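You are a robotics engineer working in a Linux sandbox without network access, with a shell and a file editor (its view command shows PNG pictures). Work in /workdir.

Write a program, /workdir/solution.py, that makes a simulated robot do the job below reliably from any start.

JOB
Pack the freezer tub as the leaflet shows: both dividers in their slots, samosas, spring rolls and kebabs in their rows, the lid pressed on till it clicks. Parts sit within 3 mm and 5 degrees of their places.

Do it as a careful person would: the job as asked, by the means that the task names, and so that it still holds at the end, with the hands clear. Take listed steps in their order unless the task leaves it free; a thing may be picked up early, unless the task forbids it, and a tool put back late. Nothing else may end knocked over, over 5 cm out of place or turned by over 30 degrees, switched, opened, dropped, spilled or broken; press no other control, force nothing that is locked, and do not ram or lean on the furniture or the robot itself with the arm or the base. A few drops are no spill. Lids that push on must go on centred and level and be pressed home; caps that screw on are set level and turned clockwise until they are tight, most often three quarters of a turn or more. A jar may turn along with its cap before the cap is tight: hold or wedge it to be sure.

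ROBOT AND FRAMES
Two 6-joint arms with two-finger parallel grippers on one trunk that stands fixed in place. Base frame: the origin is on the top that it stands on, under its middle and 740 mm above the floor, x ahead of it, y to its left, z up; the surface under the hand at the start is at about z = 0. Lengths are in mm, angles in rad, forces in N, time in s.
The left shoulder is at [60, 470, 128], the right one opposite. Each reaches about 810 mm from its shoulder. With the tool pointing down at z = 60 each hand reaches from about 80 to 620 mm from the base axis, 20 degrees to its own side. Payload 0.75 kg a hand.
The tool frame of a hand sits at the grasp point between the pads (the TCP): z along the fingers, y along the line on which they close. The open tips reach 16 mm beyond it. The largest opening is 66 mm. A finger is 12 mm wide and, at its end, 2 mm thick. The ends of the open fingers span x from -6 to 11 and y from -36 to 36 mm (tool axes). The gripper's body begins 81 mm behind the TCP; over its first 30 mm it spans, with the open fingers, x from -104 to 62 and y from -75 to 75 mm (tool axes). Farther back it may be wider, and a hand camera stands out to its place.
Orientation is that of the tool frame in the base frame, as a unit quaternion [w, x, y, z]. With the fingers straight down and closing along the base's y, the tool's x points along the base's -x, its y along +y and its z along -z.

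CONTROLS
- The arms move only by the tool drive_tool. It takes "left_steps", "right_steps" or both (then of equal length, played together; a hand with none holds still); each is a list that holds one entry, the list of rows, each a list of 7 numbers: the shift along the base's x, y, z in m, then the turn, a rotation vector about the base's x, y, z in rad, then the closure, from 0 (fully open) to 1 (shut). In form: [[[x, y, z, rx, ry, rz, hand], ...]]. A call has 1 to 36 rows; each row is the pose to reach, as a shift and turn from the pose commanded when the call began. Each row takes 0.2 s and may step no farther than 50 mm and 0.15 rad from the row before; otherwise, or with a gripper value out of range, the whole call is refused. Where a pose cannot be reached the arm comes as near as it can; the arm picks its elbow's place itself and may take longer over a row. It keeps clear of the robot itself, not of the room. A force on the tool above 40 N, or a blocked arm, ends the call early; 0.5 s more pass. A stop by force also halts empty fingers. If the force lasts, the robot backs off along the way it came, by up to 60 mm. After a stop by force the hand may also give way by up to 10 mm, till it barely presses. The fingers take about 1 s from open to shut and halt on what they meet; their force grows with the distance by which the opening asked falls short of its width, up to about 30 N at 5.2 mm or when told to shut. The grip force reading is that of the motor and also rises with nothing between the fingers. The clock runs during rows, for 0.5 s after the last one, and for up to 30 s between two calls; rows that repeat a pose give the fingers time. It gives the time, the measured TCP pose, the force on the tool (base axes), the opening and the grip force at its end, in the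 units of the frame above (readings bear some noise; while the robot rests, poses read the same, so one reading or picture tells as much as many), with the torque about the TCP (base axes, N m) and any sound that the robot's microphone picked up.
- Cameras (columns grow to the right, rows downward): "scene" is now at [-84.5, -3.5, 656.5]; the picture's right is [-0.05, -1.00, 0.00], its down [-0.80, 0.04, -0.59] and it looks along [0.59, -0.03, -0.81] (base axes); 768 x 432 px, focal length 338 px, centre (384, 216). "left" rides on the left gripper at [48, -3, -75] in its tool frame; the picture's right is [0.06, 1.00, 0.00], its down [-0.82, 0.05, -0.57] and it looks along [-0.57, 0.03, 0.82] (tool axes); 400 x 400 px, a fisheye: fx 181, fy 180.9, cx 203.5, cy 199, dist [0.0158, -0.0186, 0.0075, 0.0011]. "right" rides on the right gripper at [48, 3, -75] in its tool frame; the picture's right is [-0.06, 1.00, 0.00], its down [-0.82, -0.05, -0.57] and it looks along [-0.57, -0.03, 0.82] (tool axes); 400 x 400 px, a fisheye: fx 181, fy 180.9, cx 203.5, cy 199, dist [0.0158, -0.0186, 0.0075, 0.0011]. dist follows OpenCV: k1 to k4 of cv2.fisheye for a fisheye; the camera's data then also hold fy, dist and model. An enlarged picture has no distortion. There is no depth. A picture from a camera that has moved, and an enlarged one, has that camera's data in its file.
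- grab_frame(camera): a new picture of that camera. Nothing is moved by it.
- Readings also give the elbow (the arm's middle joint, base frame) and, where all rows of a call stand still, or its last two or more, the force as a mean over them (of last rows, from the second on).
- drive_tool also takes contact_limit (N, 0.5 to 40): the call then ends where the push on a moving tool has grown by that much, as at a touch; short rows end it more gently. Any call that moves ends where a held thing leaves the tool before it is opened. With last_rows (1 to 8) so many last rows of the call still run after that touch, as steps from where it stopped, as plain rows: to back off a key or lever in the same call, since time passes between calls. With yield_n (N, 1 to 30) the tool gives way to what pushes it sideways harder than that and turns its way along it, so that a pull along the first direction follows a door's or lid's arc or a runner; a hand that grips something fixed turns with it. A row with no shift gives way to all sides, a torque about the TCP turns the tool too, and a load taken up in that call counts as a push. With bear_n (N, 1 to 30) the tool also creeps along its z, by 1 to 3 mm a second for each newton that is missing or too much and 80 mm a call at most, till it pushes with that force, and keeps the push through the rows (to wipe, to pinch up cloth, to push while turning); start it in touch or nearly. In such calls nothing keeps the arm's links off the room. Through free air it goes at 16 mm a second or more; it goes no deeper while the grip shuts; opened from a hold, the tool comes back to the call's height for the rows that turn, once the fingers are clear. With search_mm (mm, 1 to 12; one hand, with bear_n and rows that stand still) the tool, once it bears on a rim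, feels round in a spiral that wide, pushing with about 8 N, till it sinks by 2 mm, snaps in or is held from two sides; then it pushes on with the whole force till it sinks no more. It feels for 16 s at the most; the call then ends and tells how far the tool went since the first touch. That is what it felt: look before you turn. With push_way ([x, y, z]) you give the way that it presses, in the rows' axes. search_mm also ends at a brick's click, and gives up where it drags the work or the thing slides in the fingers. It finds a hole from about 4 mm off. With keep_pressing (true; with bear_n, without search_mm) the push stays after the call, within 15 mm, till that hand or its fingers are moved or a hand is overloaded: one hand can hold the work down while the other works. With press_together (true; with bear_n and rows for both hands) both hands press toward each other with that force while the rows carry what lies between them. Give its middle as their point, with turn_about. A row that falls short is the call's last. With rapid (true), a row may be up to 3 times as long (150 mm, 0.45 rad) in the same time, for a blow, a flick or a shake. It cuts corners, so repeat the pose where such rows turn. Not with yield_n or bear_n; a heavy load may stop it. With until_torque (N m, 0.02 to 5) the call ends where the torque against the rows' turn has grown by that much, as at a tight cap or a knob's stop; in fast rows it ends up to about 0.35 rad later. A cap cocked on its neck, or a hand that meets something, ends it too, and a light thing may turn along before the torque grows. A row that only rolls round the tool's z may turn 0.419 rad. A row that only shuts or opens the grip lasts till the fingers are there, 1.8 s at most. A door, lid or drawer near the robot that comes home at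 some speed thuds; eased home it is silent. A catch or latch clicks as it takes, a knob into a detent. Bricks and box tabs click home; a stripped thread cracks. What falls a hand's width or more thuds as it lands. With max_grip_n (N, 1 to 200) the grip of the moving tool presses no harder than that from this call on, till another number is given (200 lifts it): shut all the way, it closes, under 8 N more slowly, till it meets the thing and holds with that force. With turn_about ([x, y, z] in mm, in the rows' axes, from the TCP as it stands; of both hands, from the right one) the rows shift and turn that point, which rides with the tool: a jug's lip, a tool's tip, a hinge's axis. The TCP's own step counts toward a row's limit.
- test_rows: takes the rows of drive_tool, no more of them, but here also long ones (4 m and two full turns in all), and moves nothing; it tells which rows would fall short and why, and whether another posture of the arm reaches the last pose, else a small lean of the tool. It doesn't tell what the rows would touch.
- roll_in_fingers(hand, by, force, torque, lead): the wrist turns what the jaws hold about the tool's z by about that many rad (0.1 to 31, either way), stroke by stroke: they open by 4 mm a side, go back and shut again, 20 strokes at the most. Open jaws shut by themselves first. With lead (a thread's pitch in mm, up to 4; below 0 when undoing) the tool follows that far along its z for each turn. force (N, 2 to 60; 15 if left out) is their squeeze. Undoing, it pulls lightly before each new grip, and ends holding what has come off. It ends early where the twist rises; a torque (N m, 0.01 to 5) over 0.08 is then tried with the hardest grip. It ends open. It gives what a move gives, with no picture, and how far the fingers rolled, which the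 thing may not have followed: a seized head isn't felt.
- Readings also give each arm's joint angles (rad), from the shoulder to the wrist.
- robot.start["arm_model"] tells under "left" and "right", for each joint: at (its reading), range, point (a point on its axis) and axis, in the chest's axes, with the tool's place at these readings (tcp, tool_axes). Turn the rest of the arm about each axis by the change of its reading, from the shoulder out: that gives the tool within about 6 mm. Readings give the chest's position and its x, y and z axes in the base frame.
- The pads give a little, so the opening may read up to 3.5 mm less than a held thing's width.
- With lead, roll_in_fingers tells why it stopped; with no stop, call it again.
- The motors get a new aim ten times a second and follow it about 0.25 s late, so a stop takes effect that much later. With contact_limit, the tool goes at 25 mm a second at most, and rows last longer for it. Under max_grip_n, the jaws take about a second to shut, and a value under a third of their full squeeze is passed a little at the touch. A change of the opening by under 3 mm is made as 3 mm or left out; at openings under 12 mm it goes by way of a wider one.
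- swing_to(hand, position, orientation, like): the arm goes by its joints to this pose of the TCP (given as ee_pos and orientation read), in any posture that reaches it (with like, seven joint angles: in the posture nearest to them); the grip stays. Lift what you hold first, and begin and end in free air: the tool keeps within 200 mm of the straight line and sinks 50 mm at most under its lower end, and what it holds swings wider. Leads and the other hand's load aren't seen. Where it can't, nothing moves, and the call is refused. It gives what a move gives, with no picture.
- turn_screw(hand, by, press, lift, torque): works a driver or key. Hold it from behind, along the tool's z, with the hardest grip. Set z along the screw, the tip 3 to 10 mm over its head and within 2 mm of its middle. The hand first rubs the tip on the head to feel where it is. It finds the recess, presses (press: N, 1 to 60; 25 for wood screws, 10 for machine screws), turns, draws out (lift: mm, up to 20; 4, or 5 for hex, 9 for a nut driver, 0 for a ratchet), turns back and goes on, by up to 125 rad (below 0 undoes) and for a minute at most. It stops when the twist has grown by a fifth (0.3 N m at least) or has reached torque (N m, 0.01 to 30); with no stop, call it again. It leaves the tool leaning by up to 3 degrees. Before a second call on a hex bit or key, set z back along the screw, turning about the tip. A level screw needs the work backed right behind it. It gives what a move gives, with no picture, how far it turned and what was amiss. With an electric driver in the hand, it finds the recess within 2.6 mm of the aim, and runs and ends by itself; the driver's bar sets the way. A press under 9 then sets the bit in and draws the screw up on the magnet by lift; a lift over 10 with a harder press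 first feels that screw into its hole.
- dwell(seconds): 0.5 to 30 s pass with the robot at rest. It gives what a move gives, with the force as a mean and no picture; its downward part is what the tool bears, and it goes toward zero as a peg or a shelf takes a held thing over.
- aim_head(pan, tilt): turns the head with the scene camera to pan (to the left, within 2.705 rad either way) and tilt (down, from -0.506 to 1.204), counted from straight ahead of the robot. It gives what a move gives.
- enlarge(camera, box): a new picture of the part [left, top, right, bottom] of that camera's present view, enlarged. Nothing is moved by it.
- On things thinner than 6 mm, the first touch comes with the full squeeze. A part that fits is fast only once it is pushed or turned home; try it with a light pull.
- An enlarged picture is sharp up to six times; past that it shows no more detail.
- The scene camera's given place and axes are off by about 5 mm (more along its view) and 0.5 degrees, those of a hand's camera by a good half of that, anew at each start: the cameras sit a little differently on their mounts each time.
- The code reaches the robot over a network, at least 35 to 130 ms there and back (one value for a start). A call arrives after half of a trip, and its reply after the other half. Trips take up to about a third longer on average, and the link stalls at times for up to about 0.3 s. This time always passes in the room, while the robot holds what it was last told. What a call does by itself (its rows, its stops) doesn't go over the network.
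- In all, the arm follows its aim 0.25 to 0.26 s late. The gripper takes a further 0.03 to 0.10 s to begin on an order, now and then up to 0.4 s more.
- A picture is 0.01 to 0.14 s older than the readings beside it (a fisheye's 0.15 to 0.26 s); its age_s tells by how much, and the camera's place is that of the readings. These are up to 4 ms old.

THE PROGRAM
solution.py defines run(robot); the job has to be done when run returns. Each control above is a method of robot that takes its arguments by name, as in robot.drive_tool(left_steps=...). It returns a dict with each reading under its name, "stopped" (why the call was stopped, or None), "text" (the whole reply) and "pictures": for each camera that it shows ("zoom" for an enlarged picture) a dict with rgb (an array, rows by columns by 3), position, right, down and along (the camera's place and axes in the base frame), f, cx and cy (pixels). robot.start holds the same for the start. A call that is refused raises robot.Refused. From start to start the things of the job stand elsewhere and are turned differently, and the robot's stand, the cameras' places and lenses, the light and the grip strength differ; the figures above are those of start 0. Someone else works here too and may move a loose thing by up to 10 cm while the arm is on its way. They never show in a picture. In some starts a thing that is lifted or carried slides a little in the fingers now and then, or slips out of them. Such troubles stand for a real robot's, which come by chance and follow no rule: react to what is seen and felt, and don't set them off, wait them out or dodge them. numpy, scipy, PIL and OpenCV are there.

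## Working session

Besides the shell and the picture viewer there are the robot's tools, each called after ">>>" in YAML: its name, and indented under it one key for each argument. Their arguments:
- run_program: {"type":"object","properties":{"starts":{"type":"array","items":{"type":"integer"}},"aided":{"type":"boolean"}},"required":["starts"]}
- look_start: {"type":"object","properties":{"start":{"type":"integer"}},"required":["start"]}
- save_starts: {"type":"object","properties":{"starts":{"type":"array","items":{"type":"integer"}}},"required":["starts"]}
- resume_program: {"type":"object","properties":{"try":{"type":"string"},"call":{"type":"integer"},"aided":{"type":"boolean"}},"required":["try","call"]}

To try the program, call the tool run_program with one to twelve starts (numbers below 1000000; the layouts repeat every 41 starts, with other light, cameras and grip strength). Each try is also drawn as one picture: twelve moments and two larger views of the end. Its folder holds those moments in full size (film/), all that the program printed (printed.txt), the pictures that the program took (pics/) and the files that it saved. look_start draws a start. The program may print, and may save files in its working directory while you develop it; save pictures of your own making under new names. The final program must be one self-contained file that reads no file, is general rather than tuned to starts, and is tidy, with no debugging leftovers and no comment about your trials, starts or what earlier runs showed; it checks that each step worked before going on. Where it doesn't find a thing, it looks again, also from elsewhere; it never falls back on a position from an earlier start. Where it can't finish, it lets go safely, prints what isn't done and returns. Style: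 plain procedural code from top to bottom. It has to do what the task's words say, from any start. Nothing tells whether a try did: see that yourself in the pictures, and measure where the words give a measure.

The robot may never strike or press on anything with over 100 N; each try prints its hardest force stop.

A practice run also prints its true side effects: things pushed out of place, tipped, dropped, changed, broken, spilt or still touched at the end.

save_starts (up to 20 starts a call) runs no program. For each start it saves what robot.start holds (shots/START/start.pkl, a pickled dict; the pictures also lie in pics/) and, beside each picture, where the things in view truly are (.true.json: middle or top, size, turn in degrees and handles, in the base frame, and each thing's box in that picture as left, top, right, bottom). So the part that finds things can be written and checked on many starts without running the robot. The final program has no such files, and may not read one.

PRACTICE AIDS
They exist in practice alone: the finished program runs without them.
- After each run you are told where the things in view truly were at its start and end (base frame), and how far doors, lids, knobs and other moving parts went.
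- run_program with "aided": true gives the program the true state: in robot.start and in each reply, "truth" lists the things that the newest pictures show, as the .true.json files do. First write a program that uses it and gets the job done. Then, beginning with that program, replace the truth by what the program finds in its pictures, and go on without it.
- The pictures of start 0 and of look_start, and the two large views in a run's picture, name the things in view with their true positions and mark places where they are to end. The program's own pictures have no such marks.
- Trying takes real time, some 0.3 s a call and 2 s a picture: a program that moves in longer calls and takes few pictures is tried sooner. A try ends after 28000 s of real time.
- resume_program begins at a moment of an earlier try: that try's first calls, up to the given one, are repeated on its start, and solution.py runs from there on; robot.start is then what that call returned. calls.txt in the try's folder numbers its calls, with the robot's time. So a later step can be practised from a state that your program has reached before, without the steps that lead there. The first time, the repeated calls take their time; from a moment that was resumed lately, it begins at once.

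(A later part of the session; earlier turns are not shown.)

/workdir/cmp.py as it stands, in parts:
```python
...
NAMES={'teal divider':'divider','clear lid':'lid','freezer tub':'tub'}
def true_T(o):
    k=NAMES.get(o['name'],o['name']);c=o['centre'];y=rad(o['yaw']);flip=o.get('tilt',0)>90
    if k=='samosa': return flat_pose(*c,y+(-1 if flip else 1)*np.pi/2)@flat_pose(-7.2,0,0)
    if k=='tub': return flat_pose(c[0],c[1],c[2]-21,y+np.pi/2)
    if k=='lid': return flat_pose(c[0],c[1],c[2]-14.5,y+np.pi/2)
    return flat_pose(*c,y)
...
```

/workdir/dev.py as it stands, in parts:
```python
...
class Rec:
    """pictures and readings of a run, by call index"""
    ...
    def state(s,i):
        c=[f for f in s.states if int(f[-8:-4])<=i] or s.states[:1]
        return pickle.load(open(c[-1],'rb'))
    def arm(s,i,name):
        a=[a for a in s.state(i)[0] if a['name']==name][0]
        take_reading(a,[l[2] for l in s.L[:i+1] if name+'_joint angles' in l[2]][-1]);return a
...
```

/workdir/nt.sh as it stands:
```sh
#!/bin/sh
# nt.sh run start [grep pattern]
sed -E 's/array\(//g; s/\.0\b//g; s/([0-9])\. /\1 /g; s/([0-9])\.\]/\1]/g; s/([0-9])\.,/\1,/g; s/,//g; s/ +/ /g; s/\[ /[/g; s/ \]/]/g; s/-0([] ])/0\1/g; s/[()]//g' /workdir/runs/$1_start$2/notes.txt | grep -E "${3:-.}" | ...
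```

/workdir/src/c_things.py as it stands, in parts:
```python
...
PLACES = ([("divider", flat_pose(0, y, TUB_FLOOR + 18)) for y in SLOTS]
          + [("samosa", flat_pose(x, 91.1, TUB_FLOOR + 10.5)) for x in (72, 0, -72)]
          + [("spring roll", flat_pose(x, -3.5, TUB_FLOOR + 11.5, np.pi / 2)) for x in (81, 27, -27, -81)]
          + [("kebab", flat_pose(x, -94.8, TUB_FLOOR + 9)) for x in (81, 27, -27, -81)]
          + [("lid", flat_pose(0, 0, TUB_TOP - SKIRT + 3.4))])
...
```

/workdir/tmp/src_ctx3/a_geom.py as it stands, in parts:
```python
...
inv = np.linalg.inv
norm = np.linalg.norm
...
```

>>> run_program:
  starts: [0,2,4,8,10,15]
  aided: true

```text
start 0: the program ran to its end; ended at 1085 s after 673 calls; force stops 0; side effects: none; picture: runs/020_start0/film.png
truly, at the start (base frame, mm): freezer tub middle [402.0, -8.0, 33.0], turned -90.0 degrees; teal divider middle [245.0, -8.0, 38.0], turned -90.0 degrees; teal divider middle [205.0, -8.0, 38.0], turned -90.0 degrees; samosa middle [146.0, 318.0, 11.0], turned -133.0 degrees; samosa middle [397.0, 280.0, 23.0], turned -31.0 degrees; samosa middle [534.0, 360.0, 14.0], turned 36.0 degrees; spring roll middle [435.0, 380.0, 24.0], turned -87.0 degrees; spring roll middle [355.0, 393.0, 24.0], turned -88.0 degrees; spring roll middle [153.0, 148.0, 12.0], turned -115.0 degrees; spring roll middle [306.0, 267.0, 24.0], turned -93.0 degrees; kebab middle [465.0, 187.0, 21.0], turned -90.0 degrees; kebab middle [385.0, 187.0, 21.0], turned -20.0 degrees; kebab middle [155.0, 63.0, 9.0], turned 179.0 degrees; kebab middle [237.0, 274.0, 21.0], turned -31.0 degrees; clear lid middle [378.0, -304.0, 27.0], turned 0.0 degrees; yellow napkin middle [386.0, -594.0, 18.0],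 its own corners [[355.0, -617.0, 1.0], [272.0, -558.0, 13.0], [461.0, -622.0, 18.0], [483.0, -660.0, 1.0]], 20% lying open
truly, at the end (base frame, mm): freezer tub middle [403.0, -27.0, 33.0], turned -89.0 degrees; teal divider middle [404.0, -82.0, 34.0], turned -179.0 degrees; teal divider middle [402.0, 22.0, 34.0], turned 1.0 degrees; samosa middle [396.0, 71.0, 27.0], turned 31.0 degrees; samosa middle [481.0, 66.0, 27.0], turned -89.0 degrees; samosa middle [336.0, 64.0, 27.0], turned -89.0 degrees; spring roll middle [321.0, -31.0, 28.0], turned -89.0 degrees; spring roll middle [375.0, -29.0, 28.0], turned -89.0 degrees; spring roll middle [484.0, -30.0, 28.0], turned -89.0 degrees; spring roll middle [429.0, -28.0, 28.0], turned -88.0 degrees; kebab middle [377.0, -121.0, 25.0], turned 152.0 degrees; kebab middle [322.0, -124.0, 25.0], turned 62.0 degrees; kebab middle [484.0, -120.0, 25.0], turned -180.0 degrees; kebab middle [431.0, -123.0, 25.0], turned 106.0 degrees; clear lid middle [403.0, -27.0, 61.0], turned 91.0 degrees; yellow napkin middle [386.0, -594.0, 18.0], its own corners [[355.0, -617.0, 1.0], [272.0, -558.0, 13.0], [461.0, -622.0, 18.0], [483.0, -660.0, 1.0]], 20% lying open
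Not done: samosa, samosa, samosa, spring roll, spring roll, spring roll, spring roll, kebab, kebab, kebab, kebab
tries 11812111113122 worst (np.float64(2.3), 6) (np.float64(1.0), 6)
calls 674 pics 225 cpu 57

start 2: the program ran to its end; ended at 1059 s after 618 calls; force stops 0; side effects: none; picture: runs/020_start2/film.png
truly, at the start (base frame, mm): freezer tub middle [402.0, -8.0, 33.0], turned -90.0 degrees; teal divider middle [245.0, -8.0, 38.0], turned -90.0 degrees; teal divider middle [205.0, -8.0, 38.0], turned -90.0 degrees; samosa middle [253.0, 276.0, 23.0], turned -82.0 degrees; samosa middle [366.0, 291.0, 23.0], turned 27.0 degrees; samosa middle [468.0, 317.0, 23.0], turned 77.0 degrees; spring roll middle [516.0, 419.0, 24.0], turned -102.0 degrees; spring roll middle [552.0, 287.0, 12.0], turned 107.0 degrees; spring roll middle [271.0, 386.0, 24.0], turned -88.0 degrees; spring roll middle [132.0, 306.0, 12.0], turned 61.0 degrees; kebab middle [465.0, 187.0, 21.0], turned -90.0 degrees; kebab middle [396.0, 173.0, 21.0], turned -112.0 degrees; kebab middle [116.0, 177.0, 9.0], turned 69.0 degrees; kebab middle [140.0, 22.0, 9.0], turned -119.0 degrees; clear lid middle [309.0, -293.0, 27.0], turned 180.0 degrees; yellow napkin middle [386.0, -594.0, 18.0], its own corners [[355.0, -617.0, 1.0], [272.0, -558.0, 13.0], [461.0, -622.0, 18.0], [483.0, -660.0, 1.0]], 20% lying open
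truly, at the end (base frame, mm): freezer tub middle [404.0, -6.0, 33.0], turned -90.0 degrees; teal divider middle [404.0, -62.0, 34.0], turned 180.0 degrees; teal divider middle [404.0, 42.0, 34.0], turned 0.0 degrees; samosa middle [412.0, 85.0, 27.0], turned -90.0 degrees; samosa middle [470.0, 91.0, 27.0], turned 29.0 degrees; samosa middle [327.0, 92.0, 27.0], turned 30.0 degrees; spring roll middle [377.0, -9.0, 28.0], turned 90.0 degrees; spring roll middle [485.0, -12.0, 28.0], turned 89.0 degrees; spring roll middle [431.0, -8.0, 28.0], turned -90.0 degrees; spring roll middle [324.0, -10.0, 28.0], turned 90.0 degrees; kebab middle [377.0, -100.0, 25.0], turned 166.0 degrees; kebab middle [322.0, -101.0, 25.0], turned -36.0 degrees; kebab middle [431.0, -101.0, 25.0], turned 70.0 degrees; kebab middle [484.0, -102.0, 25.0], turned -117.0 degrees; clear lid middle [404.0, -6.0, 61.0], turned -90.0 degrees; yellow napkin middle [386.0, -594.0, 18.0], its own corners [[355.0, -617.0, 1.0], [272.0, -558.0, 13.0], [461.0, -622.0, 18.0], [483.0, -660.0, 1.0]], 20% lying open
Not done: samosa, samosa, samosa, spring roll, spring roll, spring roll, spring roll, kebab, kebab, kebab, kebab
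tries 11811211111121 worst (np.float64(2.5), 5) (np.float64(1.0), 5)
calls 619 pics 192 cpu 96

start 4: the program ran to its end; ended at 1338 s after 760 calls; force stops 0; side effects: none; picture: runs/020_start4/film.png
truly, at the start (base frame, mm): freezer tub middle [402.0, -58.0, 33.0], turned -90.0 degrees; teal divider middle [245.0, -58.0, 38.0], turned -90.0 degrees; teal divider middle [205.0, -58.0, 38.0], turned -90.0 degrees; samosa middle [126.0, 314.0, 11.0], turned -37.0 degrees; samosa middle [353.0, 223.0, 23.0], turned -102.0 degrees; samosa middle [453.0, 226.0, 23.0], turned -86.0 degrees; spring roll middle [396.0, 335.0, 24.0], turned 143.0 degrees; spring roll middle [538.0, 255.0, 19.0], turned 55.0 degrees; spring roll middle [272.0, 359.0, 24.0], turned -91.0 degrees; spring roll middle [288.0, 154.0, 24.0], turned 180.0 degrees; kebab middle [454.0, 136.0, 21.0], turned 93.0 degrees; kebab middle [385.0, 137.0, 21.0], turned -20.0 degrees; kebab middle [155.0, 209.0, 9.0], turned -139.0 degrees; kebab middle [199.0, 101.0, 21.0], turned -63.0 degrees; clear lid middle [350.0, -350.0, 27.0], turned 0.0 degrees; yellow napkin middle [386.0, -644.0, 18.0], its own corners [[355.0, -667.0, 1.0], [272.0, -608.0, 13.0], [461.0, -672.0, 18.0], [483.0, -710.0, 1.0]], 20% lying open
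truly, at the end (base frame, mm): freezer tub middle [404.0, -56.0, 33.0], turned -90.0 degrees; teal divider middle [405.0, -7.0, 34.0], turned 180.0 degrees; teal divider middle [404.0, -112.0, 34.0], turned 180.0 degrees; samosa middle [342.0, 36.0, 27.0], turned -90.0 degrees; samosa middle [401.0, 30.0, 27.0], turned 150.0 degrees; samosa middle [474.0, 40.0, 27.0], turned 28.0 degrees; spring roll middle [323.0, -60.0, 28.0], turned 90.0 degrees; spring roll middle [378.0, -60.0, 28.0], turned -90.0 degrees; spring roll middle [485.0, -62.0, 28.0], turned -90.0 degrees; spring roll middle [432.0, -60.0, 28.0], turned 89.0 degrees; kebab middle [321.0, -151.0, 25.0], turned 169.0 degrees; kebab middle [431.0, -152.0, 25.0], turned -6.0 degrees; kebab middle [377.0, -151.0, 25.0], turned -60.0 degrees; kebab middle [483.0, -151.0, 25.0], turned -76.0 degrees; clear lid middle [404.0, -56.0, 61.0], turned 90.0 degrees; yellow napkin middle [386.0, -644.0, 18.0], its own corners [[355.0, -667.0, 1.0], [272.0, -608.0, 13.0], [461.0, -672.0, 18.0], [483.0, -710.0, 1.0]], 20% lying open
Not done: samosa, samosa, samosa, spring roll, spring roll, spring roll, spring roll, kebab, kebab, kebab, kebab
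tries 11811224211221 worst (np.float64(2.9), 4) (np.float64(2.0), 2)
calls 761 pics 224 cpu 108

start 8: the program ran to its end; ended at 1181 s after 694 calls; force stops 0; side effects: none; picture: runs/020_start8/film.png
truly, at the start (base frame, mm): freezer tub middle [401.0, -109.0, 33.0], turned -91.0 degrees; teal divider middle [244.0, -107.0, 38.0], turned -91.0 degrees; teal divider middle [204.0, -106.0, 38.0], turned -91.0 degrees; samosa middle [233.0, 200.0, 23.0], turned -120.0 degrees; samosa middle [383.0, 185.0, 23.0], turned 98.0 degrees; samosa middle [565.0, 222.0, 10.0], turned -136.0 degrees; spring roll middle [516.0, 298.0, 24.0], turned 31.0 degrees; spring roll middle [395.0, 276.0, 24.0], turned -25.0 degrees; spring roll middle [176.0, 305.0, 22.0], turned -153.0 degrees; spring roll middle [113.0, 57.0, 12.0], turned -135.0 degrees; kebab middle [466.0, 86.0, 21.0], turned -91.0 degrees; kebab middle [386.0, 87.0, 21.0], turned -21.0 degrees; kebab middle [195.0, 92.0, 21.0], turned -8.0 degrees; kebab middle [155.0, 208.0, 9.0], turned 65.0 degrees; clear lid middle [346.0, -400.0, 27.0], turned -1.0 degrees; yellow napkin middle [386.0, -694.0, 18.0], its own corners [[355.0, -717.0, 1.0], [272.0, -658.0, 13.0], [461.0, -722.0, 18.0], [483.0, -760.0, 1.0]], 20% lying open
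truly, at the end (base frame, mm): freezer tub middle [402.0, -106.0, 33.0], turned -91.0 degrees; teal divider middle [402.0, -162.0, 34.0], turned 179.0 degrees; teal divider middle [404.0, -57.0, 34.0], turned 179.0 degrees; samosa middle [473.0, -22.0, 27.0], turned 150.0 degrees; samosa middle [329.0, -6.0, 27.0], turned 29.0 degrees; samosa middle [399.0, -7.0, 26.0], turned -150.0 degrees; spring roll middle [428.0, -108.0, 28.0], turned -91.0 degrees; spring roll middle [375.0, -107.0, 28.0], turned -91.0 degrees; spring roll middle [322.0, -110.0, 28.0], turned -91.0 degrees; spring roll middle [483.0, -109.0, 28.0], turned 89.0 degrees; kebab middle [319.0, -199.0, 25.0], turned -136.0 degrees; kebab middle [428.0, -203.0, 25.0], turned 8.0 degrees; kebab middle [481.0, -202.0, 25.0], turned 6.0 degrees; kebab middle [375.0, -201.0, 25.0], turned 95.0 degrees; clear lid middle [402.0, -106.0, 61.0], turned 89.0 degrees; yellow napkin middle [386.0, -694.0, 18.0], its own corners [[355.0, -717.0, 1.0], [272.0, -658.0, 13.0], [461.0, -722.0, 18.0], [483.0, -760.0, 1.0]], 20% lying open
Not done: samosa, samosa, samosa, spring roll, spring roll, spring roll, spring roll, kebab, kebab, kebab, kebab
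tries 11811112411121 worst (np.float64(2.2), 8) (np.float64(1.0), 3)
calls 695 pics 208 cpu 83

start 10: the program ran to its end; ended at 1442 s after 875 calls; force stops 0; side effects: none; picture: runs/020_start10/film.png
truly, at the start (base frame, mm): freezer tub middle [402.0, -108.0, 33.0], turned -90.0 degrees; teal divider middle [245.0, -108.0, 38.0], turned -90.0 degrees; teal divider middle [205.0, -108.0, 38.0], turned -90.0 degrees; samosa middle [223.0, 153.0, 23.0], turned -154.0 degrees; samosa middle [541.0, 222.0, 12.0], turned -176.0 degrees; samosa middle [535.0, 308.0, 13.0], turned -11.0 degrees; spring roll middle [436.0, 177.0, 24.0], turned -176.0 degrees; spring roll middle [364.0, 262.0, 24.0], turned 177.0 degrees; spring roll middle [270.0, 260.0, 24.0], turned 25.0 degrees; spring roll middle [172.0, 252.0, 21.0], turned 135.0 degrees; kebab middle [465.0, 117.0, 21.0], turned 91.0 degrees; kebab middle [359.0, 101.0, 21.0], turned 106.0 degrees; kebab middle [201.0, 49.0, 21.0], turned 130.0 degrees; kebab middle [136.0, -78.0, 9.0], turned -103.0 degrees; clear lid middle [350.0, -436.0, 27.0], turned -104.0 degrees; yellow napkin middle [386.0, -694.0, 18.0], its own corners [[355.0, -717.0, 1.0], [272.0, -658.0, 13.0], [461.0, -722.0, 18.0], [483.0, -760.0, 1.0]], 20% lying open
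truly, at the end (base frame, mm): freezer tub middle [402.0, -108.0, 33.0], turned -90.0 degrees; teal divider middle [403.0, -164.0, 34.0], turned 180.0 degrees; teal divider middle [403.0, -59.0, 34.0], turned 180.0 degrees; samosa middle [471.0, -23.0, 27.0], turned 151.0 degrees; samosa middle [327.0, -24.0, 27.0], turned 150.0 degrees; samosa middle [411.0, -17.0, 27.0], turned -91.0 degrees; spring roll middle [483.0, -113.0, 28.0], turned -91.0 degrees; spring roll middle [374.0, -109.0, 28.0], turned 90.0 degrees; spring roll middle [429.0, -112.0, 28.0], turned -90.0 degrees; spring roll middle [321.0, -112.0, 28.0], turned -90.0 degrees; kebab middle [320.0, -203.0, 25.0], turned 160.0 degrees; kebab middle [376.0, -204.0, 25.0], turned 136.0 degrees; kebab middle [429.0, -204.0, 25.0], turned -169.0 degrees; kebab middle [482.0, -204.0, 25.0], turned -101.0 degrees; clear lid middle [402.0, -108.0, 61.0], turned -90.0 degrees; yellow napkin middle [386.0, -694.0, 18.0], its own corners [[355.0, -717.0, 1.0], [272.0, -658.0, 13.0], [461.0, -722.0, 18.0], [483.0, -760.0, 1.0]], 20% lying open
Not done: samosa, samosa, samosa, spring roll, spring roll, spring roll, spring roll, kebab, kebab, kebab, kebab
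tries 11822621212131 worst (np.float64(2.7), 7) (np.float64(1.0), 5)
calls 876 pics 248 cpu 57

start 15: the program ran to its end; ended at 1201 s after 732 calls; force stops 0; side effects: none; picture: runs/020_start15/film.png
truly, at the start (base frame, mm): freezer tub middle [402.0, -8.0, 33.0], turned -90.0 degrees; teal divider middle [245.0, -8.0, 38.0], turned -90.0 degrees; teal divider middle [205.0, -8.0, 38.0], turned -90.0 degrees; samosa middle [123.0, 46.0, 11.0], turned 156.0 degrees; samosa middle [359.0, 353.0, 23.0], turned 91.0 degrees; samosa middle [436.0, 393.0, 23.0], turned 95.0 degrees; spring roll middle [538.0, 376.0, 19.0], turned 38.0 degrees; spring roll middle [537.0, 292.0, 20.0], turned -176.0 degrees; spring roll middle [302.0, 470.0, 12.0], turned -6.0 degrees; spring roll middle [206.0, 336.0, 24.0], turned -108.0 degrees; kebab middle [502.0, 182.0, 21.0], turned -2.0 degrees; kebab middle [381.0, 169.0, 21.0], turned 46.0 degrees; kebab middle [163.0, 215.0, 15.0], turned 129.0 degrees; kebab middle [281.0, 330.0, 21.0], turned 50.0 degrees; clear lid middle [350.0, -300.0, 27.0], turned 0.0 degrees; yellow napkin middle [386.0, -594.0, 18.0], its own corners [[355.0, -617.0, 1.0], [272.0, -558.0, 13.0], [461.0, -622.0, 18.0], [483.0, -660.0, 1.0]], 20% lying open
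truly, at the end (base frame, mm): freezer tub middle [404.0, -8.0, 33.0], turned -90.0 degrees; teal divider middle [404.0, -64.0, 34.0], turned 180.0 degrees; teal divider middle [404.0, 41.0, 34.0], turned 0.0 degrees; samosa middle [472.0, 75.0, 27.0], turned 150.0 degrees; samosa middle [401.0, 91.0, 27.0], turned 30.0 degrees; samosa middle [329.0, 92.0, 27.0], turned 30.0 degrees; spring roll middle [322.0, -13.0, 28.0], turned -90.0 degrees; spring roll middle [378.0, -12.0, 28.0], turned 90.0 degrees; spring roll middle [485.0, -14.0, 28.0], turned 90.0 degrees; spring roll middle [431.0, -13.0, 28.0], turned 90.0 degrees; kebab middle [429.0, -104.0, 25.0], turned -124.0 degrees; kebab middle [376.0, -105.0, 25.0], turned -59.0 degrees; kebab middle [321.0, -104.0, 25.0], turned -149.0 degrees; kebab middle [485.0, -103.0, 25.0], turned 123.0 degrees; clear lid middle [404.0, -8.0, 61.0], turned 90.0 degrees; yellow napkin middle [386.0, -594.0, 18.0], its own corners [[355.0, -617.0, 1.0], [272.0, -558.0, 13.0], [461.0, -622.0, 18.0], [483.0, -660.0, 1.0]], 20% lying open
Not done: samosa, samosa, samosa, spring roll, spring roll, spring roll, spring roll, kebab, kebab, kebab, kebab
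tries 21811112222221 worst (np.float64(2.7), 4) (np.float64(0.0), 13)
calls 733 pics 212 cpu 42
```

```bash
cd /workdir; for s in 0 4 10; do echo == $s; ./nt.sh 020 $s "MOVE|=|STOP|SOUND|SHORT" 150 | grep -v "MOVE 2 samosa none" | awk '/MOVE 13/{f=1} !f||/SOUND|STOP|MOVE/' | sed -E 's/ from \[[^]]*\]//; s/spring roll/roll/'; done
```

```text
== 0
 74 MOVE 0 divider left cost 0.16 drop 0 lean 0
 107 = 0 true [0 0 0 0] 0 scene [0 -0.4 2.3 0] 0.92 hand [0 -0.4 2.3 0]
 107 MOVE 1 divider right cost 0 drop 0 lean 0
 156 = 1 true [0 0 0 0] 0 scene [0 -0.1 1.3 -0.1] 0.92 hand [0 -0.1 1.3 -0.1]
 156 MOVE 2 samosa left cost 0.92 drop 1 lean 8
 183 = 2 true [-14.6 0.8 0.5 0] 0 scene [-15.6 0.9 0.5 0.2] 0.95 hand [-14.8 0.2 0 0]
 183 MOVE 2 samosa left cost 0.44 drop None lean 0 push
 209 = 2 true [0.4 -0.5 0.5 0] 0 scene [-0.1 -0.1 0.4 0.5] 0.95 hand [0.1 0.3 0.1 -0.3]
 209 MOVE 3 samosa left cost 0.89 drop 1 lean 0
 240 = 3 true [-0.7 -0.2 0.5 0] 0 scene [-0.5 -0.8 0.4 -0.3] 0.98 hand [-0.8 -0.1 -0.6 -0.2]
 240 MOVE 4 samosa left cost 0.18 drop 2 lean 0 aside
 268 = 4 true [71.3 -0.2 0.5 0] 0 scene [71.5 -0.7 0.4 -0.2] 0.98 hand [71.2 -0.1 -0.6 -0.2]
 268 MOVE 4 samosa left cost 0 drop 1 lean 0
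 296 = 4 true [-0.6 0.1 0.5 0] 0 scene [-0.6 0.6 -0.1 -0.1] 0.9 hand [-0.4 -0.3 -0.2 -0.1]
 296 MOVE 5 roll right cost 3.89 drop 1 lean 17.89
 327 = 5 true [-0.1 -1.9 0.5 0] 0 scene [1.2 -1.5 -0.5 -0.6] 1 hand [-0.1 4.6 -2.2 -0.4]
 327 MOVE 6 roll left cost 1.96 drop 1 lean 24
 355 = 6 true [0 2 0.5 1] 0 scene [0.8 1.7 -0.3 0] 0.98 hand [0.4 1.3 0.7 0.3]
 355 MOVE 7 roll left cost 1.3 drop 1 lean 16
 384 = 7 true [-1 1 0.5 0] 0 scene [0.1 1.6 -0.2 -0.2] 0.98 hand [-0.7 0.5 0.3 0.1]
 384 MOVE 8 roll left cost 2.46 drop 1 lean 11.31
 411 = 8 true [-0.1 0.9 0.5 0] 0 scene [1 0.8 -0.5 -1.2] 1 hand [0.1 -1 -0.2 -0.1]
 411 MOVE 9 kebab right cost 4.25 drop 8 lean 0
 440 = 9 true [-1.7 -0.6 0 0] 0 scene [-0.4 -0.4 -0.6 0] 0.73 hand [-0.7 0.1 -2.3 0]
 440 MOVE 10 kebab left cost 0 drop 2 lean 0 aside
 456 = 10 true [52.3 -0.6 0 0] 0 scene [53.5 -0.5 -0.4 0] 0.85 hand None
 456 MOVE 10 kebab left cost 0 drop 2 lean 0 aside
 480 = 10 true [52.3 -0.6 0 0] 0 scene [53.7 -0.7 -0.6 0] 0.73 hand None
 480 MOVE 10 kebab right cost 0 drop 1 lean 0
 508 = 10 true [-0.7 -2.7 0 0] 0 scene [-0.2 -2.1 -0.6 0] 0.8 hand [-0.3 -0.5 -2.6 0]
 508 MOVE 11 kebab left cost 4.93 drop 2.5 lean 32
 536 = 11 true [-0.7 0.3 0 0] 0 scene [-0.3 0.9 -0.6 0] 0.83 hand [-0.6 -0.5 -0.6 0]
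 536 MOVE 12 kebab left cost 4.2 drop 2 lean 0 aside
 560 = 12 true [53.3 0.3 0 0] 0 scene [53.6 0.9 -0.6 0] 0.82 hand [53.4 -0.5 -0.6 0]
 560 MOVE 12 kebab right cost 4.2 drop 8 lean 0
 585 = 12 true [-1.7 -0.8 0 0] 0 scene [-1.8 0 -0.1 0] 0.86 hand [0.2 0.3 -2.3 0]
 585 MOVE 13 lid right cost 0.65 drop 0 lean 8
 593 MOVE 13 lid right cost 0.73 drop 0 lean 0
 614 SOUND snap
== 4
 74 MOVE 0 divider right cost 2.83 drop 0 lean 8
 109 = 0 true [1 0 0 0] 0 scene [0 -0.2 0.8 0] 0.93 hand [0 -0.2 0.8 0]
 109 MOVE 1 divider right cost 0 drop 0 lean 0
 141 = 1 true [1 1 0 0] 0 scene [0 0 1.2 -0.1] 0.92 hand [0 0 1.2 -0.1]
 141 MOVE 2 samosa left cost 2.82 drop 2.5 lean 8
 169 = 2 true [-12.4 -1.3 0.5 0] 0 scene [-13 -2 0.5 0.3] 1 hand [-13.4 -1.4 -3 0.2]
 169 MOVE 2 samosa left cost 0.97 drop None lean 16 push
 196 = 2 true [1.4 -1.5 0.5 -2] 0 scene [1 -2 0.4 -1.7] 0.98 hand [1.8 -1.3 -0.2 -1.7]
 196 MOVE 3 samosa left cost 0.39 drop 1 lean 0
 227 = 3 true [0.6 1.1 0.5 0] 0 scene [0.1 1.1 0.4 0.9] 0.95 hand [0.8 0.1 -1.6 0.3]
 227 MOVE 4 samosa left cost 2.16 drop 2.5 lean 8
 253 = 4 true [2.8 0.9 0.5 0] 0 scene [1.5 0.6 -0.1 0.4] 0.95 hand [1.2 -0.3 -2.9 0.5]
 253 MOVE 5 roll left cost 10.59 drop 4 lean 32.98
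 284 = 5 true [0 3.5 0.5 1] 0 scene [0.2 3 -0.2 0.3] 0.98 hand [-0.5 1 -0.7 1.3]
 284 MOVE 6 roll left cost 2.72 drop 1 lean 32
 311 = 6 true [0 3.5 0.5 0] 0 scene [0.1 3.4 -0.1 0.3] 0.98 hand [-0.8 3 0 0.6]
 311 MOVE 6 roll right cost 0.16 drop 1 lean 0
 343 = 6 true [1 -0.5 0.5 -1] 0 scene [1.5 -0.9 -0.3 -0.2] 0.97 hand [0.7 0.2 -1.1 0.1]
 343 MOVE 7 roll left cost 1.94 drop 1 lean 24
 376 = 7 true [55 -0.5 0.5 -1] 0 scene [55.4 -0.9 -0.3 0] 0.95 hand [54.7 0.2 -1.1 0.1]
 376 MOVE 7 roll left cost 1.99 drop 1 lean 16
 399 STOPPED stopped in row 9 left hand: the held thing left the tool; the commanded pose is now the measured one
 399 SOUND thud
 399 SHORT []
 409 = 7 true [55 -0.5 0.5 -1] 0 scene [56.1 -0.5 -0.3 0.4] 1 hand None
 409 MOVE 5 roll right cost 3.27 drop 1 lean 14
 442 = 5 true [0 -2.5 0.5 0] 0 scene [0.3 -2.6 -0.2 -0.1] 1 hand [-0.2 -1 -2.3 0.1]
 442 MOVE 7 roll left cost 0.32 drop 2 lean 0 aside
 473 = 7 true [55 -0.5 0.5 -1] 0 scene [55.4 -0.9 -0.3 -0.1] 0.95 hand None
 473 MOVE 7 roll right cost 0 drop 1 lean 0
 500 = 7 true [1 -0.5 0.5 0] 0 scene [1.2 -0.9 -0.1 -0.3] 1 hand [0.1 0.1 -1.3 0.1]
 500 MOVE 8 roll left cost 2.01 drop 2 lean 0 aside
 524 = 8 true [55 -0.5 0.5 0] 0 scene [55.3 -1 -0.1 -0.3] 1 hand [54.1 0.1 -1.3 0.1]
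 524 MOVE 8 roll right cost 1.77 drop 1 lean 8
 552 = 8 true [0 -0.5 0.5 0] 0 scene [1.5 -1.5 -0.6 0.3] 0.97 hand [-0.5 -0.2 -1.2 -0.1]
 552 MOVE 9 kebab right cost 6.15 drop 6 lean 17.89
 580 = 9 true [-2 -0.2 0 0] 0 scene [-1.1 -0.5 -0.5 0] 0.95 hand [-0.8 1.2 -1.6 0]
 580 MOVE 10 kebab right cost 5.11 drop 2.5 lean 32
 609 = 10 true [0 -1.2 0 0] 0 scene [0.7 -1.3 -0.4 0] 0.8 hand [-0.2 -0.6 0.3 0]
 609 MOVE 11 kebab right cost 7.81 drop 1 lean 32
 621 STOPPED stopped in row 7 right hand: the held thing left the tool; the commanded pose is now the measured one
 621 SHORT []
 628 = 11 true [54 -1.2 0 0] 0 scene [55.2 -0.8 -0.3 0] 0.93 hand None
 628 MOVE 11 kebab right cost 3.41 drop 1 lean 24
 655 = 11 true [0 -0.2 0 0] 180 scene [1.6 -0.8 -0.6 0] 0.92 hand [-0.1 2.3 -1.7 0]
 655 MOVE 12 kebab left cost 4.21 drop 2 lean 0 aside
 681 = 12 true [54 -0.2 0 0] 180 scene [55.6 -0.8 -0.6 0] 0.92 hand [53.9 2.3 -1.7 0]
 681 MOVE 12 kebab right cost 4.2 drop 8 lean 0
 710 = 12 true [-3 -0.2 0 0] 0 scene [-1.6 -0.7 -0.2 0] 0.97 hand [0.1 -0.5 -1.6 0]
 710 MOVE 13 lid right cost 0.02 drop 0 lean 0
 729 SOUND snap
== 10
 75 MOVE 0 divider right cost 0 drop 0 lean 0
 106 = 0 true [1 1 0 0] 0 scene [0 0.4 1.8 0.1] 0.81 hand [0 0.4 1.8 0.1]
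 106 MOVE 1 divider right cost 0 drop 0 lean 0
 137 = 1 true [0 1 0 0] 0 scene [0 -0.2 2.5 -0.2] 0.94 hand [0 -0.2 2.5 -0.2]
 137 MOVE 2 samosa left cost 5.7 drop 4 lean 24.33
 169 = 2 true [-16.5 0.2 0.5 1] 0 scene [-16.3 0.1 0.2 1.1] 1 hand [-15.1 -0.6 0.3 0.8]
 169 MOVE 2 samosa right cost 1.06 drop None lean 16 push
 195 = 2 true [0.5 0.2 0.5 1] 0 scene [2.4 0.6 -0.1 1.9] 0.98 hand None
 195 MOVE 3 samosa left cost 2.4 drop 2 lean 8 aside
 224 = 3 true [72.5 0.2 0.5 1] 0 scene [73.9 0.6 0 1.7] 0.97 hand None
 224 MOVE 3 samosa right cost 0.6 drop 1 lean 0
 255 = 3 true [0.8 0 0.5 -1] 0 scene [0.8 -0.5 -0.1 -0.6] 0.93 hand None
 255 MOVE 4 samosa left cost 1.81 drop 2 lean 24 aside
 280 = 2 true [0.5 0.2 0.5 1] 0 scene [0.9 0.3 0.1 1.7] 0.88 hand None
 280 = 4 true [72.8 0 0.5 -1] 0 scene [71.9 -0.8 0.1 -0.6] 0.92 hand None
 280 MOVE 4 samosa right cost 0 drop 1 lean 0
 308 = 4 true [0.6 -0.9 0.5 0] 0 scene [0.8 -1.2 -0.1 0.5] 0.9 hand [0.7 0.6 -2.4 0.2]
 308 MOVE 5 roll left cost 6.78 drop 2 lean 14 aside
 335 = 5 true [-119 374.5 -3.5 87] 0 scene [-118.1 374.1 -4.6 87.1] 0.97 hand None
 335 MOVE 5 roll right cost 3.69 drop 1 lean 14
 369 = 5 true [1 -0.5 0.5 -1] 0 scene [3.4 -0.5 -0.2 -1.7] 1 hand None
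 369 MOVE 5 roll right cost 3.09 drop 1 lean 14
 399 = 5 true [0 -1.5 0.5 -1] 0 scene [2.4 -1.8 -0.2 -2.1] 1 hand None
 399 MOVE 5 roll right cost 3.09 drop 1 lean 14
 430 = 5 true [-1 -1.5 0.5 0] 0 scene [1.9 -1.6 -0.2 -2] 1 hand None
 430 MOVE 6 roll left cost 6.58 drop 1 lean 32.98
 463 = 6 true [-1 3.5 0.5 0] 0 scene [1 3.3 -0.3 0.2] 1 hand None
 463 MOVE 6 roll right cost 0 drop 1 lean 0
 491 = 6 true [0 -0.5 0.5 0] 0 scene [1.3 -0.4 -0.4 -0.6] 1 hand None
 491 MOVE 5 roll right cost 3.09 drop 1 lean 14
 520 = 5 true [1 -0.5 0.5 0] 0 scene [2.5 -0.7 -0.4 -1] 1 hand None
 520 MOVE 7 roll left cost 2.8 drop 1 lean 32
 552 = 7 true [-2 2.5 0.5 0] 0 scene [0.2 2 -0.2 0.3] 1 hand None
 552 MOVE 5 roll right cost 3.09 drop 1 lean 14
 580 = 5 true [0 -0.5 0.5 -1] 0 scene [2.8 -0.8 -0.2 -1.9] 1 hand None
 580 MOVE 8 roll left cost 6.94 drop 2 lean 14 aside
 607 = 5 true [0 -0.5 0.5 -1] 0 scene [1.3 -1.2 -0.4 -1.4] 0.95 hand None
 607 = 8 true [52 2.5 0.5 0] 0 scene [53.5 1.6 -0.3 -0.6] 0.85 hand None
 607 MOVE 8 roll right cost 4.09 drop 1 lean 14
 638 = 8 true [-1 -0.5 0.5 0] 0 scene [1.4 -1.3 -0.6 0] 0.94 hand [-0.6 0.1 -1.2 0.3]
 638 MOVE 9 kebab right cost 5.41 drop 8 lean 0
 667 = 9 true [-2 -0.2 0 0] 0 scene [0.1 -1.3 -0.6 0] 0.97 hand [0 -0.4 -1.6 0]
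 667 MOVE 10 kebab right cost 0 drop 1 lean 0
 696 = 10 true [1 -0.2 0 0] 0 scene [2.2 -1.1 -0.5 0] 0.77 hand [1.5 0.5 -0.8 0]
 696 MOVE 11 kebab right cost 3.41 drop 1 lean 24
 728 = 11 true [0 -1.2 0 0] 0 scene [1.4 -1.8 -0.6 0] 0.87 hand [0.2 -0.4 -0.3 0]
 728 MOVE 12 kebab left cost 4.96 drop 2 lean 0 aside
 740 STOPPED stopped in row 20 left hand: the held thing left the tool; the commanded pose is now the measured one
 740 SHORT []
 747 = 12 true [54 -1.2 0 0] 0 scene [55.3 -1.7 -0.5 0] 0.83 hand [54.2 -0.4 -0.3 0]
 747 MOVE 10 kebab right cost 1 drop 1 lean 0
 772 = 10 true [0 -1.2 0 0] 0 scene [1.5 -2 -0.6 0] 0.77 hand [1 -0.2 -1.2 0]
 772 MOVE 12 kebab left cost 5.37 drop 2 lean 0 aside
 799 = 12 true [54 -1.2 0 0] 0 scene [55.4 -1.8 -0.5 0] 0.82 hand [54.2 -0.4 -0.3 0]
 799 MOVE 12 kebab right cost 4.95 drop 6 lean 0
 824 = 12 true [-1 0.8 0 0] 0 scene [-1 -0.3 -0.2 0] 0.97 hand [1.3 0.2 -1.6 0]
 824 MOVE 13 lid right cost 0.01 drop 0 lean 0
 844 SOUND snap
```

```bash
cd /workdir; cat > t30.py <<'E'
from dev import *
import re
def nums(s): return np.array([float(v) for v in re.findall(r'-?\d+\.?\d*',s)])
def moves(R):
    out=[];cur=None
    for i,t in R.notes:
        if t.startswith('MOVE'):
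            w=t.split();cur={'n':int(w[1]),'i':i,'text':t,'arm':'left' if ' left ' in t else 'right','aside':'aside' in t,'push':'push' in t};out.append(cur)
        elif cur is not None: cur.setdefault(t.split()[0],(i,t))
    return out
def truth_at(R,i): return R.L[i][2].get('truth',[])
def true_rel(R,i,kind,near):
    tr=truth_at(R,i);tt=[true_T(o) for o in tr if o['name']=='freezer tub']
    os_=[inv(tt[0])@true_T(o) for o in tr if NAMES.get(o['name'],o['name'])==kind] if tt else []
    return min(os_,key=lambda T:norm(T[:3,3]-near)) if os_ else None
if __name__=='__main__':
  for r in sorted(glob.glob('runs/020_*')):
    R=Rec(r);print(r)
    for m in moves(R):
        if 'release' not in m or m['aside']: continue
        kind,place=PLACES[m['n']]
        if kind=='samosa': continue
        ih,ir=m['held'][0],m['release'][0]
        A=true_rel(R,ih,kind,place[:3,3]+[0,0,48]);B=true_rel(R,ir,kind,place[:3,3]);C=true_rel(R,ir+2,kind,place[:3,3])
        if A is None or B is None or C is None: continue
        a,b=R.arm(ih,m['arm']),R.arm(ir,m['arm']);tub=R.state(ih)[1]['tub']
        held=inv(a['tool'])@tub@A;pred=inv(tub)@b['tool']@held
        print(m['n'],m['arm'][0],nums(m['text'])[-2:].round(),'look',(pred-place)[:3,3].round(1),'motion',(B-pred)[:3,3].round(1),'release',(C-B)[:3,3].round(1),'=',(C-place)[:2,3].round(1),'tub',nums(m['tub'][1])[:4],'held',nums(m['held'][1])[1:4])
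E
python t30.py | sed -E 's/ +/ /g; s/\[ /[/g; s/ \]/]/g; s/\. / /g; s/\.\]/]/g'
```

```text
runs/020_start0
5 r [1 18] look [0.6 -0.5 0.2] motion [-0.7 -1.4 0.3] release [0 0 0] = [-0.1 -1.9] tub [0.98 0.7 1 1.1] held [-0.4 -0.2 0.6]
6 l [1 24] look [0.5 0.8 1.8] motion [-0.6 0.3 -0.3] release [0 1 -1] = [-0 2] tub [0.88 0.2 0.3 -0.1] held [-0.3 0.1 0.8]
7 l [1 16] look [-0.6 0.5 0.1] motion [-0.4 0.4 0.4] release [0 0 0] = [-1 1] tub [0.81 -0.1 0.3 -0.6] held [-0.1 0.1 -0.4]
8 l [1 11] look [-0.9 -0.4 0.3] motion [0.8 0.3 0.2] release [0 1 0] = [-0.1 0.9] tub [1 -0.1 0.5 -0.6] held [0 0 -0.6]
9 r [8 0] look [-0.6 -1 9] motion [-0.1 -0.6 -0] release [-1 1 -9] = [-1.7 -0.6] tub [0.82 0.9 -0.7 0.2] held [-0.6 -0.2 2.6]
10 r [1 0] look [-0.3 -1.4 2.8] motion [-0.4 -1.2 -0.8] release [0 0 -2] = [-0.7 -2.7] tub [0.87 -0.2 0.4 0.3] held [-1.9 -0.1 1.1]
11 l [2 32] look [-0.7 0.2 1.8] motion [0 0 0.2] release [0 0 -2] = [-0.7 0.3] tub [0.96 -0.7 -0.5 -0.8] held [0.1 -0 -0.4]
12 r [8 0] look [-0.8 -1.1 10.5] motion [0.1 0.3 -0.5] release [-1 0 -10] = [-1.7 -0.8] tub [0.95 0.2 -1 -0.9] held [-0.7 0.1 0.2]
runs/020_start10
5 r [1 14] look [-0 -0.1 3] motion [0 0.6 -0.5] release [1 -1 -2] = [1 -0.5] tub [0.97 -0.5 1.3 0.4] held [0.1 -0.2 0.1]
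5 r [1 14] look [-0.7 -0.6 1] motion [0.7 -0.9 0.5] release [0 0 -1] = [0 -1.5] tub [0.98 -0.5 1.3 0.3] held [0.5 -0.1 -1.1]
5 r [1 14] look [-0.6 -1.2 2.2] motion [0.6 -0.3 0.3] release [-1 0 -2] = [-1 -1.5] tub [0.96 -0.8 0.8 0.2] held [0.3 -0.1 -1.3]
6 l [1 33] look [-0.8 2.4 -0.8] motion [-1.2 1.1 2.3] release [1 0 -1] = [-1 3.5] tub [0.94 0.9 0.2 0.2] held [-0.2 0.2 -0.4]
6 r [1 0] look [-0.5 0.4 2.2] motion [0.5 -0.9 0.3] release [0 0 -2] = [0 -0.5] tub [0.73 -0.8 1.1 -0.2] held [0.4 0 1.5]
5 r [1 14] look [0.4 0.1 2.7] motion [-0.4 -0.6 -0.2] release [1 0 -2] = [1 -0.5] tub [0.99 -1 0.5 -0] held [1 -0.2 -0.8]
7 l [1 32] look [-1.1 2.2 1.9] motion [0.1 -0.7 1.6] release [-1 1 -3] = [-2 2.5] tub [0.63 1.1 0.1 0.9] held [-0.3 0.1 0.7]
5 r [1 14] look [0.2 -0.3 1.9] motion [-0.2 -0.2 0.6] release [0 0 -2] = [0 -0.5] tub [0.97 -0.9 0.9 0.2] held [0.6 -0.1 -1.7]
8 r [1 14] look [-0.7 -0.1 2.5] motion [0.7 -0.4 0] release [-1 0 -2] = [-1 -0.5] tub [1 -0.9 -0 0.1] held [0.3 -0 -0.8]
9 r [8 0] look [-2 -0.1 9.6] motion [-0 -0.1 -0.6] release [0 0 -9] = [-2 -0.2] tub [0.92 0.8 1.1 0.4] held [-0.7 0.2 0.6]
10 r [1 0] look [0.4 -0.7 -0.1] motion [0.6 0.5 0.1] release [0 0 0] = [1 -0.2] tub [0.81 0.4 0.6 -0.2] held [0.2 0.2 -0.2]
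11 r [1 24] look [-0 -1.2 0.4] motion [0 0 0.6] release [0 0 -1] = [0 -1.2] tub [0.94 -0 -0.3 -0.6] held [-0.4 0 -0.3]
10 r [1 0] look [-0.3 -0.6 1.7] motion [0.3 -0.6 -0.7] release [0 0 -1] = [0 -1.2] tub [0.83 -0.2 0.1 -0] held [0.4 0.1 -0.6]
12 r [6 0] look [-1.9 1 7.2] motion [0.9 -0.2 -1.2] release [0 0 -6] = [-1 0.8] tub [0.95 0.3 0.2 0.5] held [-0.2 -0.1 0.2]
runs/020_start15
5 l [1 18] look [1.1 -1.8 3] motion [-0.1 -0.7 0.5] release [0 1 -3] = [1 -1.5] tub [0.95 -0.3 -0.2 -1.1] held [0.3 -0.1 0.4]
6 l [1 16] look [0.6 -1 3.2] motion [0.4 -0.5 0.3] release [-1 0 -3] = [0 -1.5] tub [0.71 -1.2 -0.1 -1.1] held [-0.7 0 2.3]
7 r [1 0] look [1.1 -0.1 -0.5] motion [-0.1 -0.4 1] release [0 0 0] = [1 -0.5] tub [1 -0 0.9 -0.4] held [1.3 -0.1 2.4]
8 r [1 8] look [0.6 -1.6 1.6] motion [0.4 0.1 0.9] release [-1 0 -2] = [0 -1.5] tub [1 -0.4 -0.3 0.8] held [0.3 0.1 -1.4]
9 r [8 0] look [0.2 0.7 8] motion [-0.2 -0.9 -0] release [0 0 -8] = [0 -0.2] tub [1 0.5 0.4 0.3] held [-0.4 0.1 0.4]
10 l [2 32] look [0.7 3.2 3.9] motion [0.3 -0.4 -0.9] release [-1 0 -3] = [0 2.8] tub [1 -3.9 0.9 0.1] held [-0.3 0.1 -0.6]
10 r [1 0] look [-1.1 -0.4 3.4] motion [0.1 -0.8 -0.4] release [0 0 -3] = [-1 -1.2] tub [0.79 -0.4 0.2 1] held [0 -0.1 -1.2]
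11 l [2 24] look [1.1 2.9 4.7] motion [0.9 -0.1 -0.7] release [0 0 -4] = [2 2.8] tub [0.98 -1.5 0.1 0] held [-0 0.2 -0.8]
11 r [1 0] look [0.3 -0.3 3.5] motion [-0.3 -0.9 -0.5] release [0 0 -3] = [0 -1.2] tub [0.99 0.6 0.2 0.7] held [0.4 -0.1 -0.7]
12 r [8 0] look [-1.2 -0.2 8.6] motion [0.2 -0 0.4] release [0 0 -9] = [-1 -0.2] tub [0.98 -0 -0.1 0.3] held [0.3 0.2 0.3]
runs/020_start2
5 l [1 25] look [-2.1 2.5 0.6] motion [-0.9 -0 -0.1] release [1 0 0] = [-2 2.5] tub [0.98 0.2 -0.2 0.9] held [1.1 0.3 -0.8]
5 r [1 18] look [-0.3 -2.5 1.8] motion [-0.7 1 -0.3] release [1 0 -1] = [0 -1.5] tub [0.97 0 -0.8 0.2] held [0.5 -0.4 -1.1]
6 l [1 16] look [-0.1 1.8 4] motion [0.1 -0.3 -0.5] release [0 0 -3] = [0 1.5] tub [0.8 0.2 -0.7 1] held [0.1 -0 -0.2]
7 l [1 8] look [-0.4 0.6 1.2] motion [0.4 0.9 0.3] release [0 0 -1] = [0 1.5] tub [1 0.5 0.7 -0.2] held [0.4 -0 -0.1]
8 l [1 14] look [0.1 1 2.5] motion [-0.1 -0.5 -0] release [1 0 -2] = [1 0.5] tub [1 0.4 0.8 0.4] held [1 0.1 -1.4]
9 r [8 0] look [-1.7 -1.4 7] motion [0.7 0.2 0] release [0 1 -7] = [-1 -0.2] tub [1 0.1 -0.7 0] held [-0.4 -0.1 1.1]
10 r [1 24] look [-0.4 0.4 0.6] motion [0.4 -0.6 0.4] release [0 0 -1] = [0 -0.2] tub [0.86 -0.2 -0.3 0.2] held [-0.3 0.1 0.9]
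11 l [2 24] look [-0.2 -0.1 3] motion [0.2 0.9 0] release [0 0 -3] = [0 0.8] tub [1 0.6 -0.4 0.7] held [0.2 -0.1 -0.8]
12 r [8 0] look [-1.4 -0.1 9.6] motion [0.4 0.9 -0.6] release [0 0 -9] = [-1 0.8] tub [0.92 -0.2 0.5 0.3] held [0.1 0 0]
runs/020_start4
5 l [4 33] look [-0.8 1.8 5.8] motion [0.8 -0.3 0.7] release [0 2 -6] = [0 3.5] tub [0.98 -0.4 -0.6 0.6] held [1.4 0.2 -2.9]
6 l [1 32] look [-0.9 3 2.9] motion [0.9 -0.5 -0.4] release [0 1 -2] = [0 3.5] tub [0.87 -1.7 1.2 1] held [-0 0.1 0.3]
6 r [1 0] look [1.6 0.2 1] motion [-0.6 -0.7 0.5] release [0 0 -1] = [1 -0.5] tub [0.75 -0.1 1.2 -0.1] held [0.7 -0.2 -0.2]
5 r [1 14] look [0.4 -2.9 2.4] motion [-0.4 0.4 -0.9] release [0 0 -1] = [0 -2.5] tub [0.99 -0.6 0.7 0.1] held [0.9 -0.2 -0.6]
7 r [1 0] look [0.6 -0.1 2.1] motion [0.4 -0.4 0.4] release [0 0 -2] = [1 -0.5] tub [0.98 -0.5 0.5 0.1] held [-0.4 -0.1 0.1]
8 r [1 8] look [0.3 -0.1 2.8] motion [-0.3 -0.4 -0.3] release [0 0 -2] = [0 -0.5] tub [1 -0.7 0.1 0.3] held [-0.3 0.1 -0.7]
9 r [6 18] look [-1.7 -0.4 6.9] motion [-0.3 -0.8 0.1] release [0 1 -7] = [-2 -0.2] tub [1 -0.9 0.5 0.2] held [0.1 -0.5 -0.4]
10 r [2 32] look [-1 -0.8 2.7] motion [1 -0.4 0.3] release [0 0 -3] = [0 -1.2] tub [0.82 -0.4 -0.1 0.2] held [-0.3 0.1 -0.3]
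11 r [1 24] look [0.9 -0.5 1.5] motion [0.1 0.3 -0.5] release [-1 0 -1] = [0 -0.2] tub [0.9 0.2 -0.5 0.2] held [0.2 0.4 0.5]
12 r [8 0] look [-2.8 -0.1 7.8] motion [-0.2 -0.1 0.2] release [0 0 -8] = [-3 -0.2] tub [1 -0.1 -0.2 0.5] held [0.1 -0.1 0.5]
runs/020_start8
5 r [1 11] look [-0.3 2.3 2.1] motion [0.3 -0.4 -0.6] release [0 0 -1] = [0 1.9] tub [0.95 0.4 0.8 -0.1] held [0.4 0 0.1]
6 l [1 33] look [-0.9 1.9 1] motion [-0.1 0.1 0.5] release [-0 1 -1] = [-1 3] tub [0.85 -0.7 -0.1 0.1] held [0.1 0.3 -0.5]
7 l [1 24] look [-1.1 2.4 1.3] motion [0.1 -0.4 1.2] release [1 0 -2] = [0 2] tub [0.64 -0.3 0.3 0.3] held [-0.4 0.3 -0.8]
8 r [1 8] look [0.7 -1.5 1.9] motion [-0.6 -0.4 -0.4] release [0 0 -1] = [0.1 -1.9] tub [1 -0.7 -0.3 0.4] held [-0.1 0 -1]
8 r [1 8] look [0.5 -1.4 3.1] motion [-0.4 -0.6 -0.6] release [0 0 -2] = [0.1 -1.9] tub [1 -0.7 -0.7 0.5] held [0.7 -0 -1.3]
9 r [8 0] look [-1.3 0.5 8.9] motion [-0.1 -0.3 0.1] release [0 0 -9] = [-1.3 0.2] tub [1 0.4 0.5 0.3] held [-0.2 -0.2 0.1]
10 r [1 24] look [0.3 -1.2 1.2] motion [-0.7 0.4 0.8] release [0 0 -2] = [-0.3 -0.7] tub [0.84 -0.4 0.4 -0.1] held [-0 -0 -1]
8 r [1 8] look [0.5 -0.9 3.6] motion [-0.4 0 -0.1] release [0 0 -3] = [0.1 -0.9] tub [1 -0.8 0 0.7] held [0.8 0 -1.3]
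11 r [1 32] look [0.3 -0 1.6] motion [0.4 -0.6 0.4] release [0 0 -2] = [0.7 -0.7] tub [0.91 0.1 -0.1 0.2] held [-0.2 -0.2 0.5]
12 r [8 0] look [-1.2 0.6 9.8] motion [-0.1 -0.3 -0.8] release [0 0 -9] = [-1.4 0.3] tub [1 0.1 0.2 0.4] held [-0.1 -0.1 -0.1]
```

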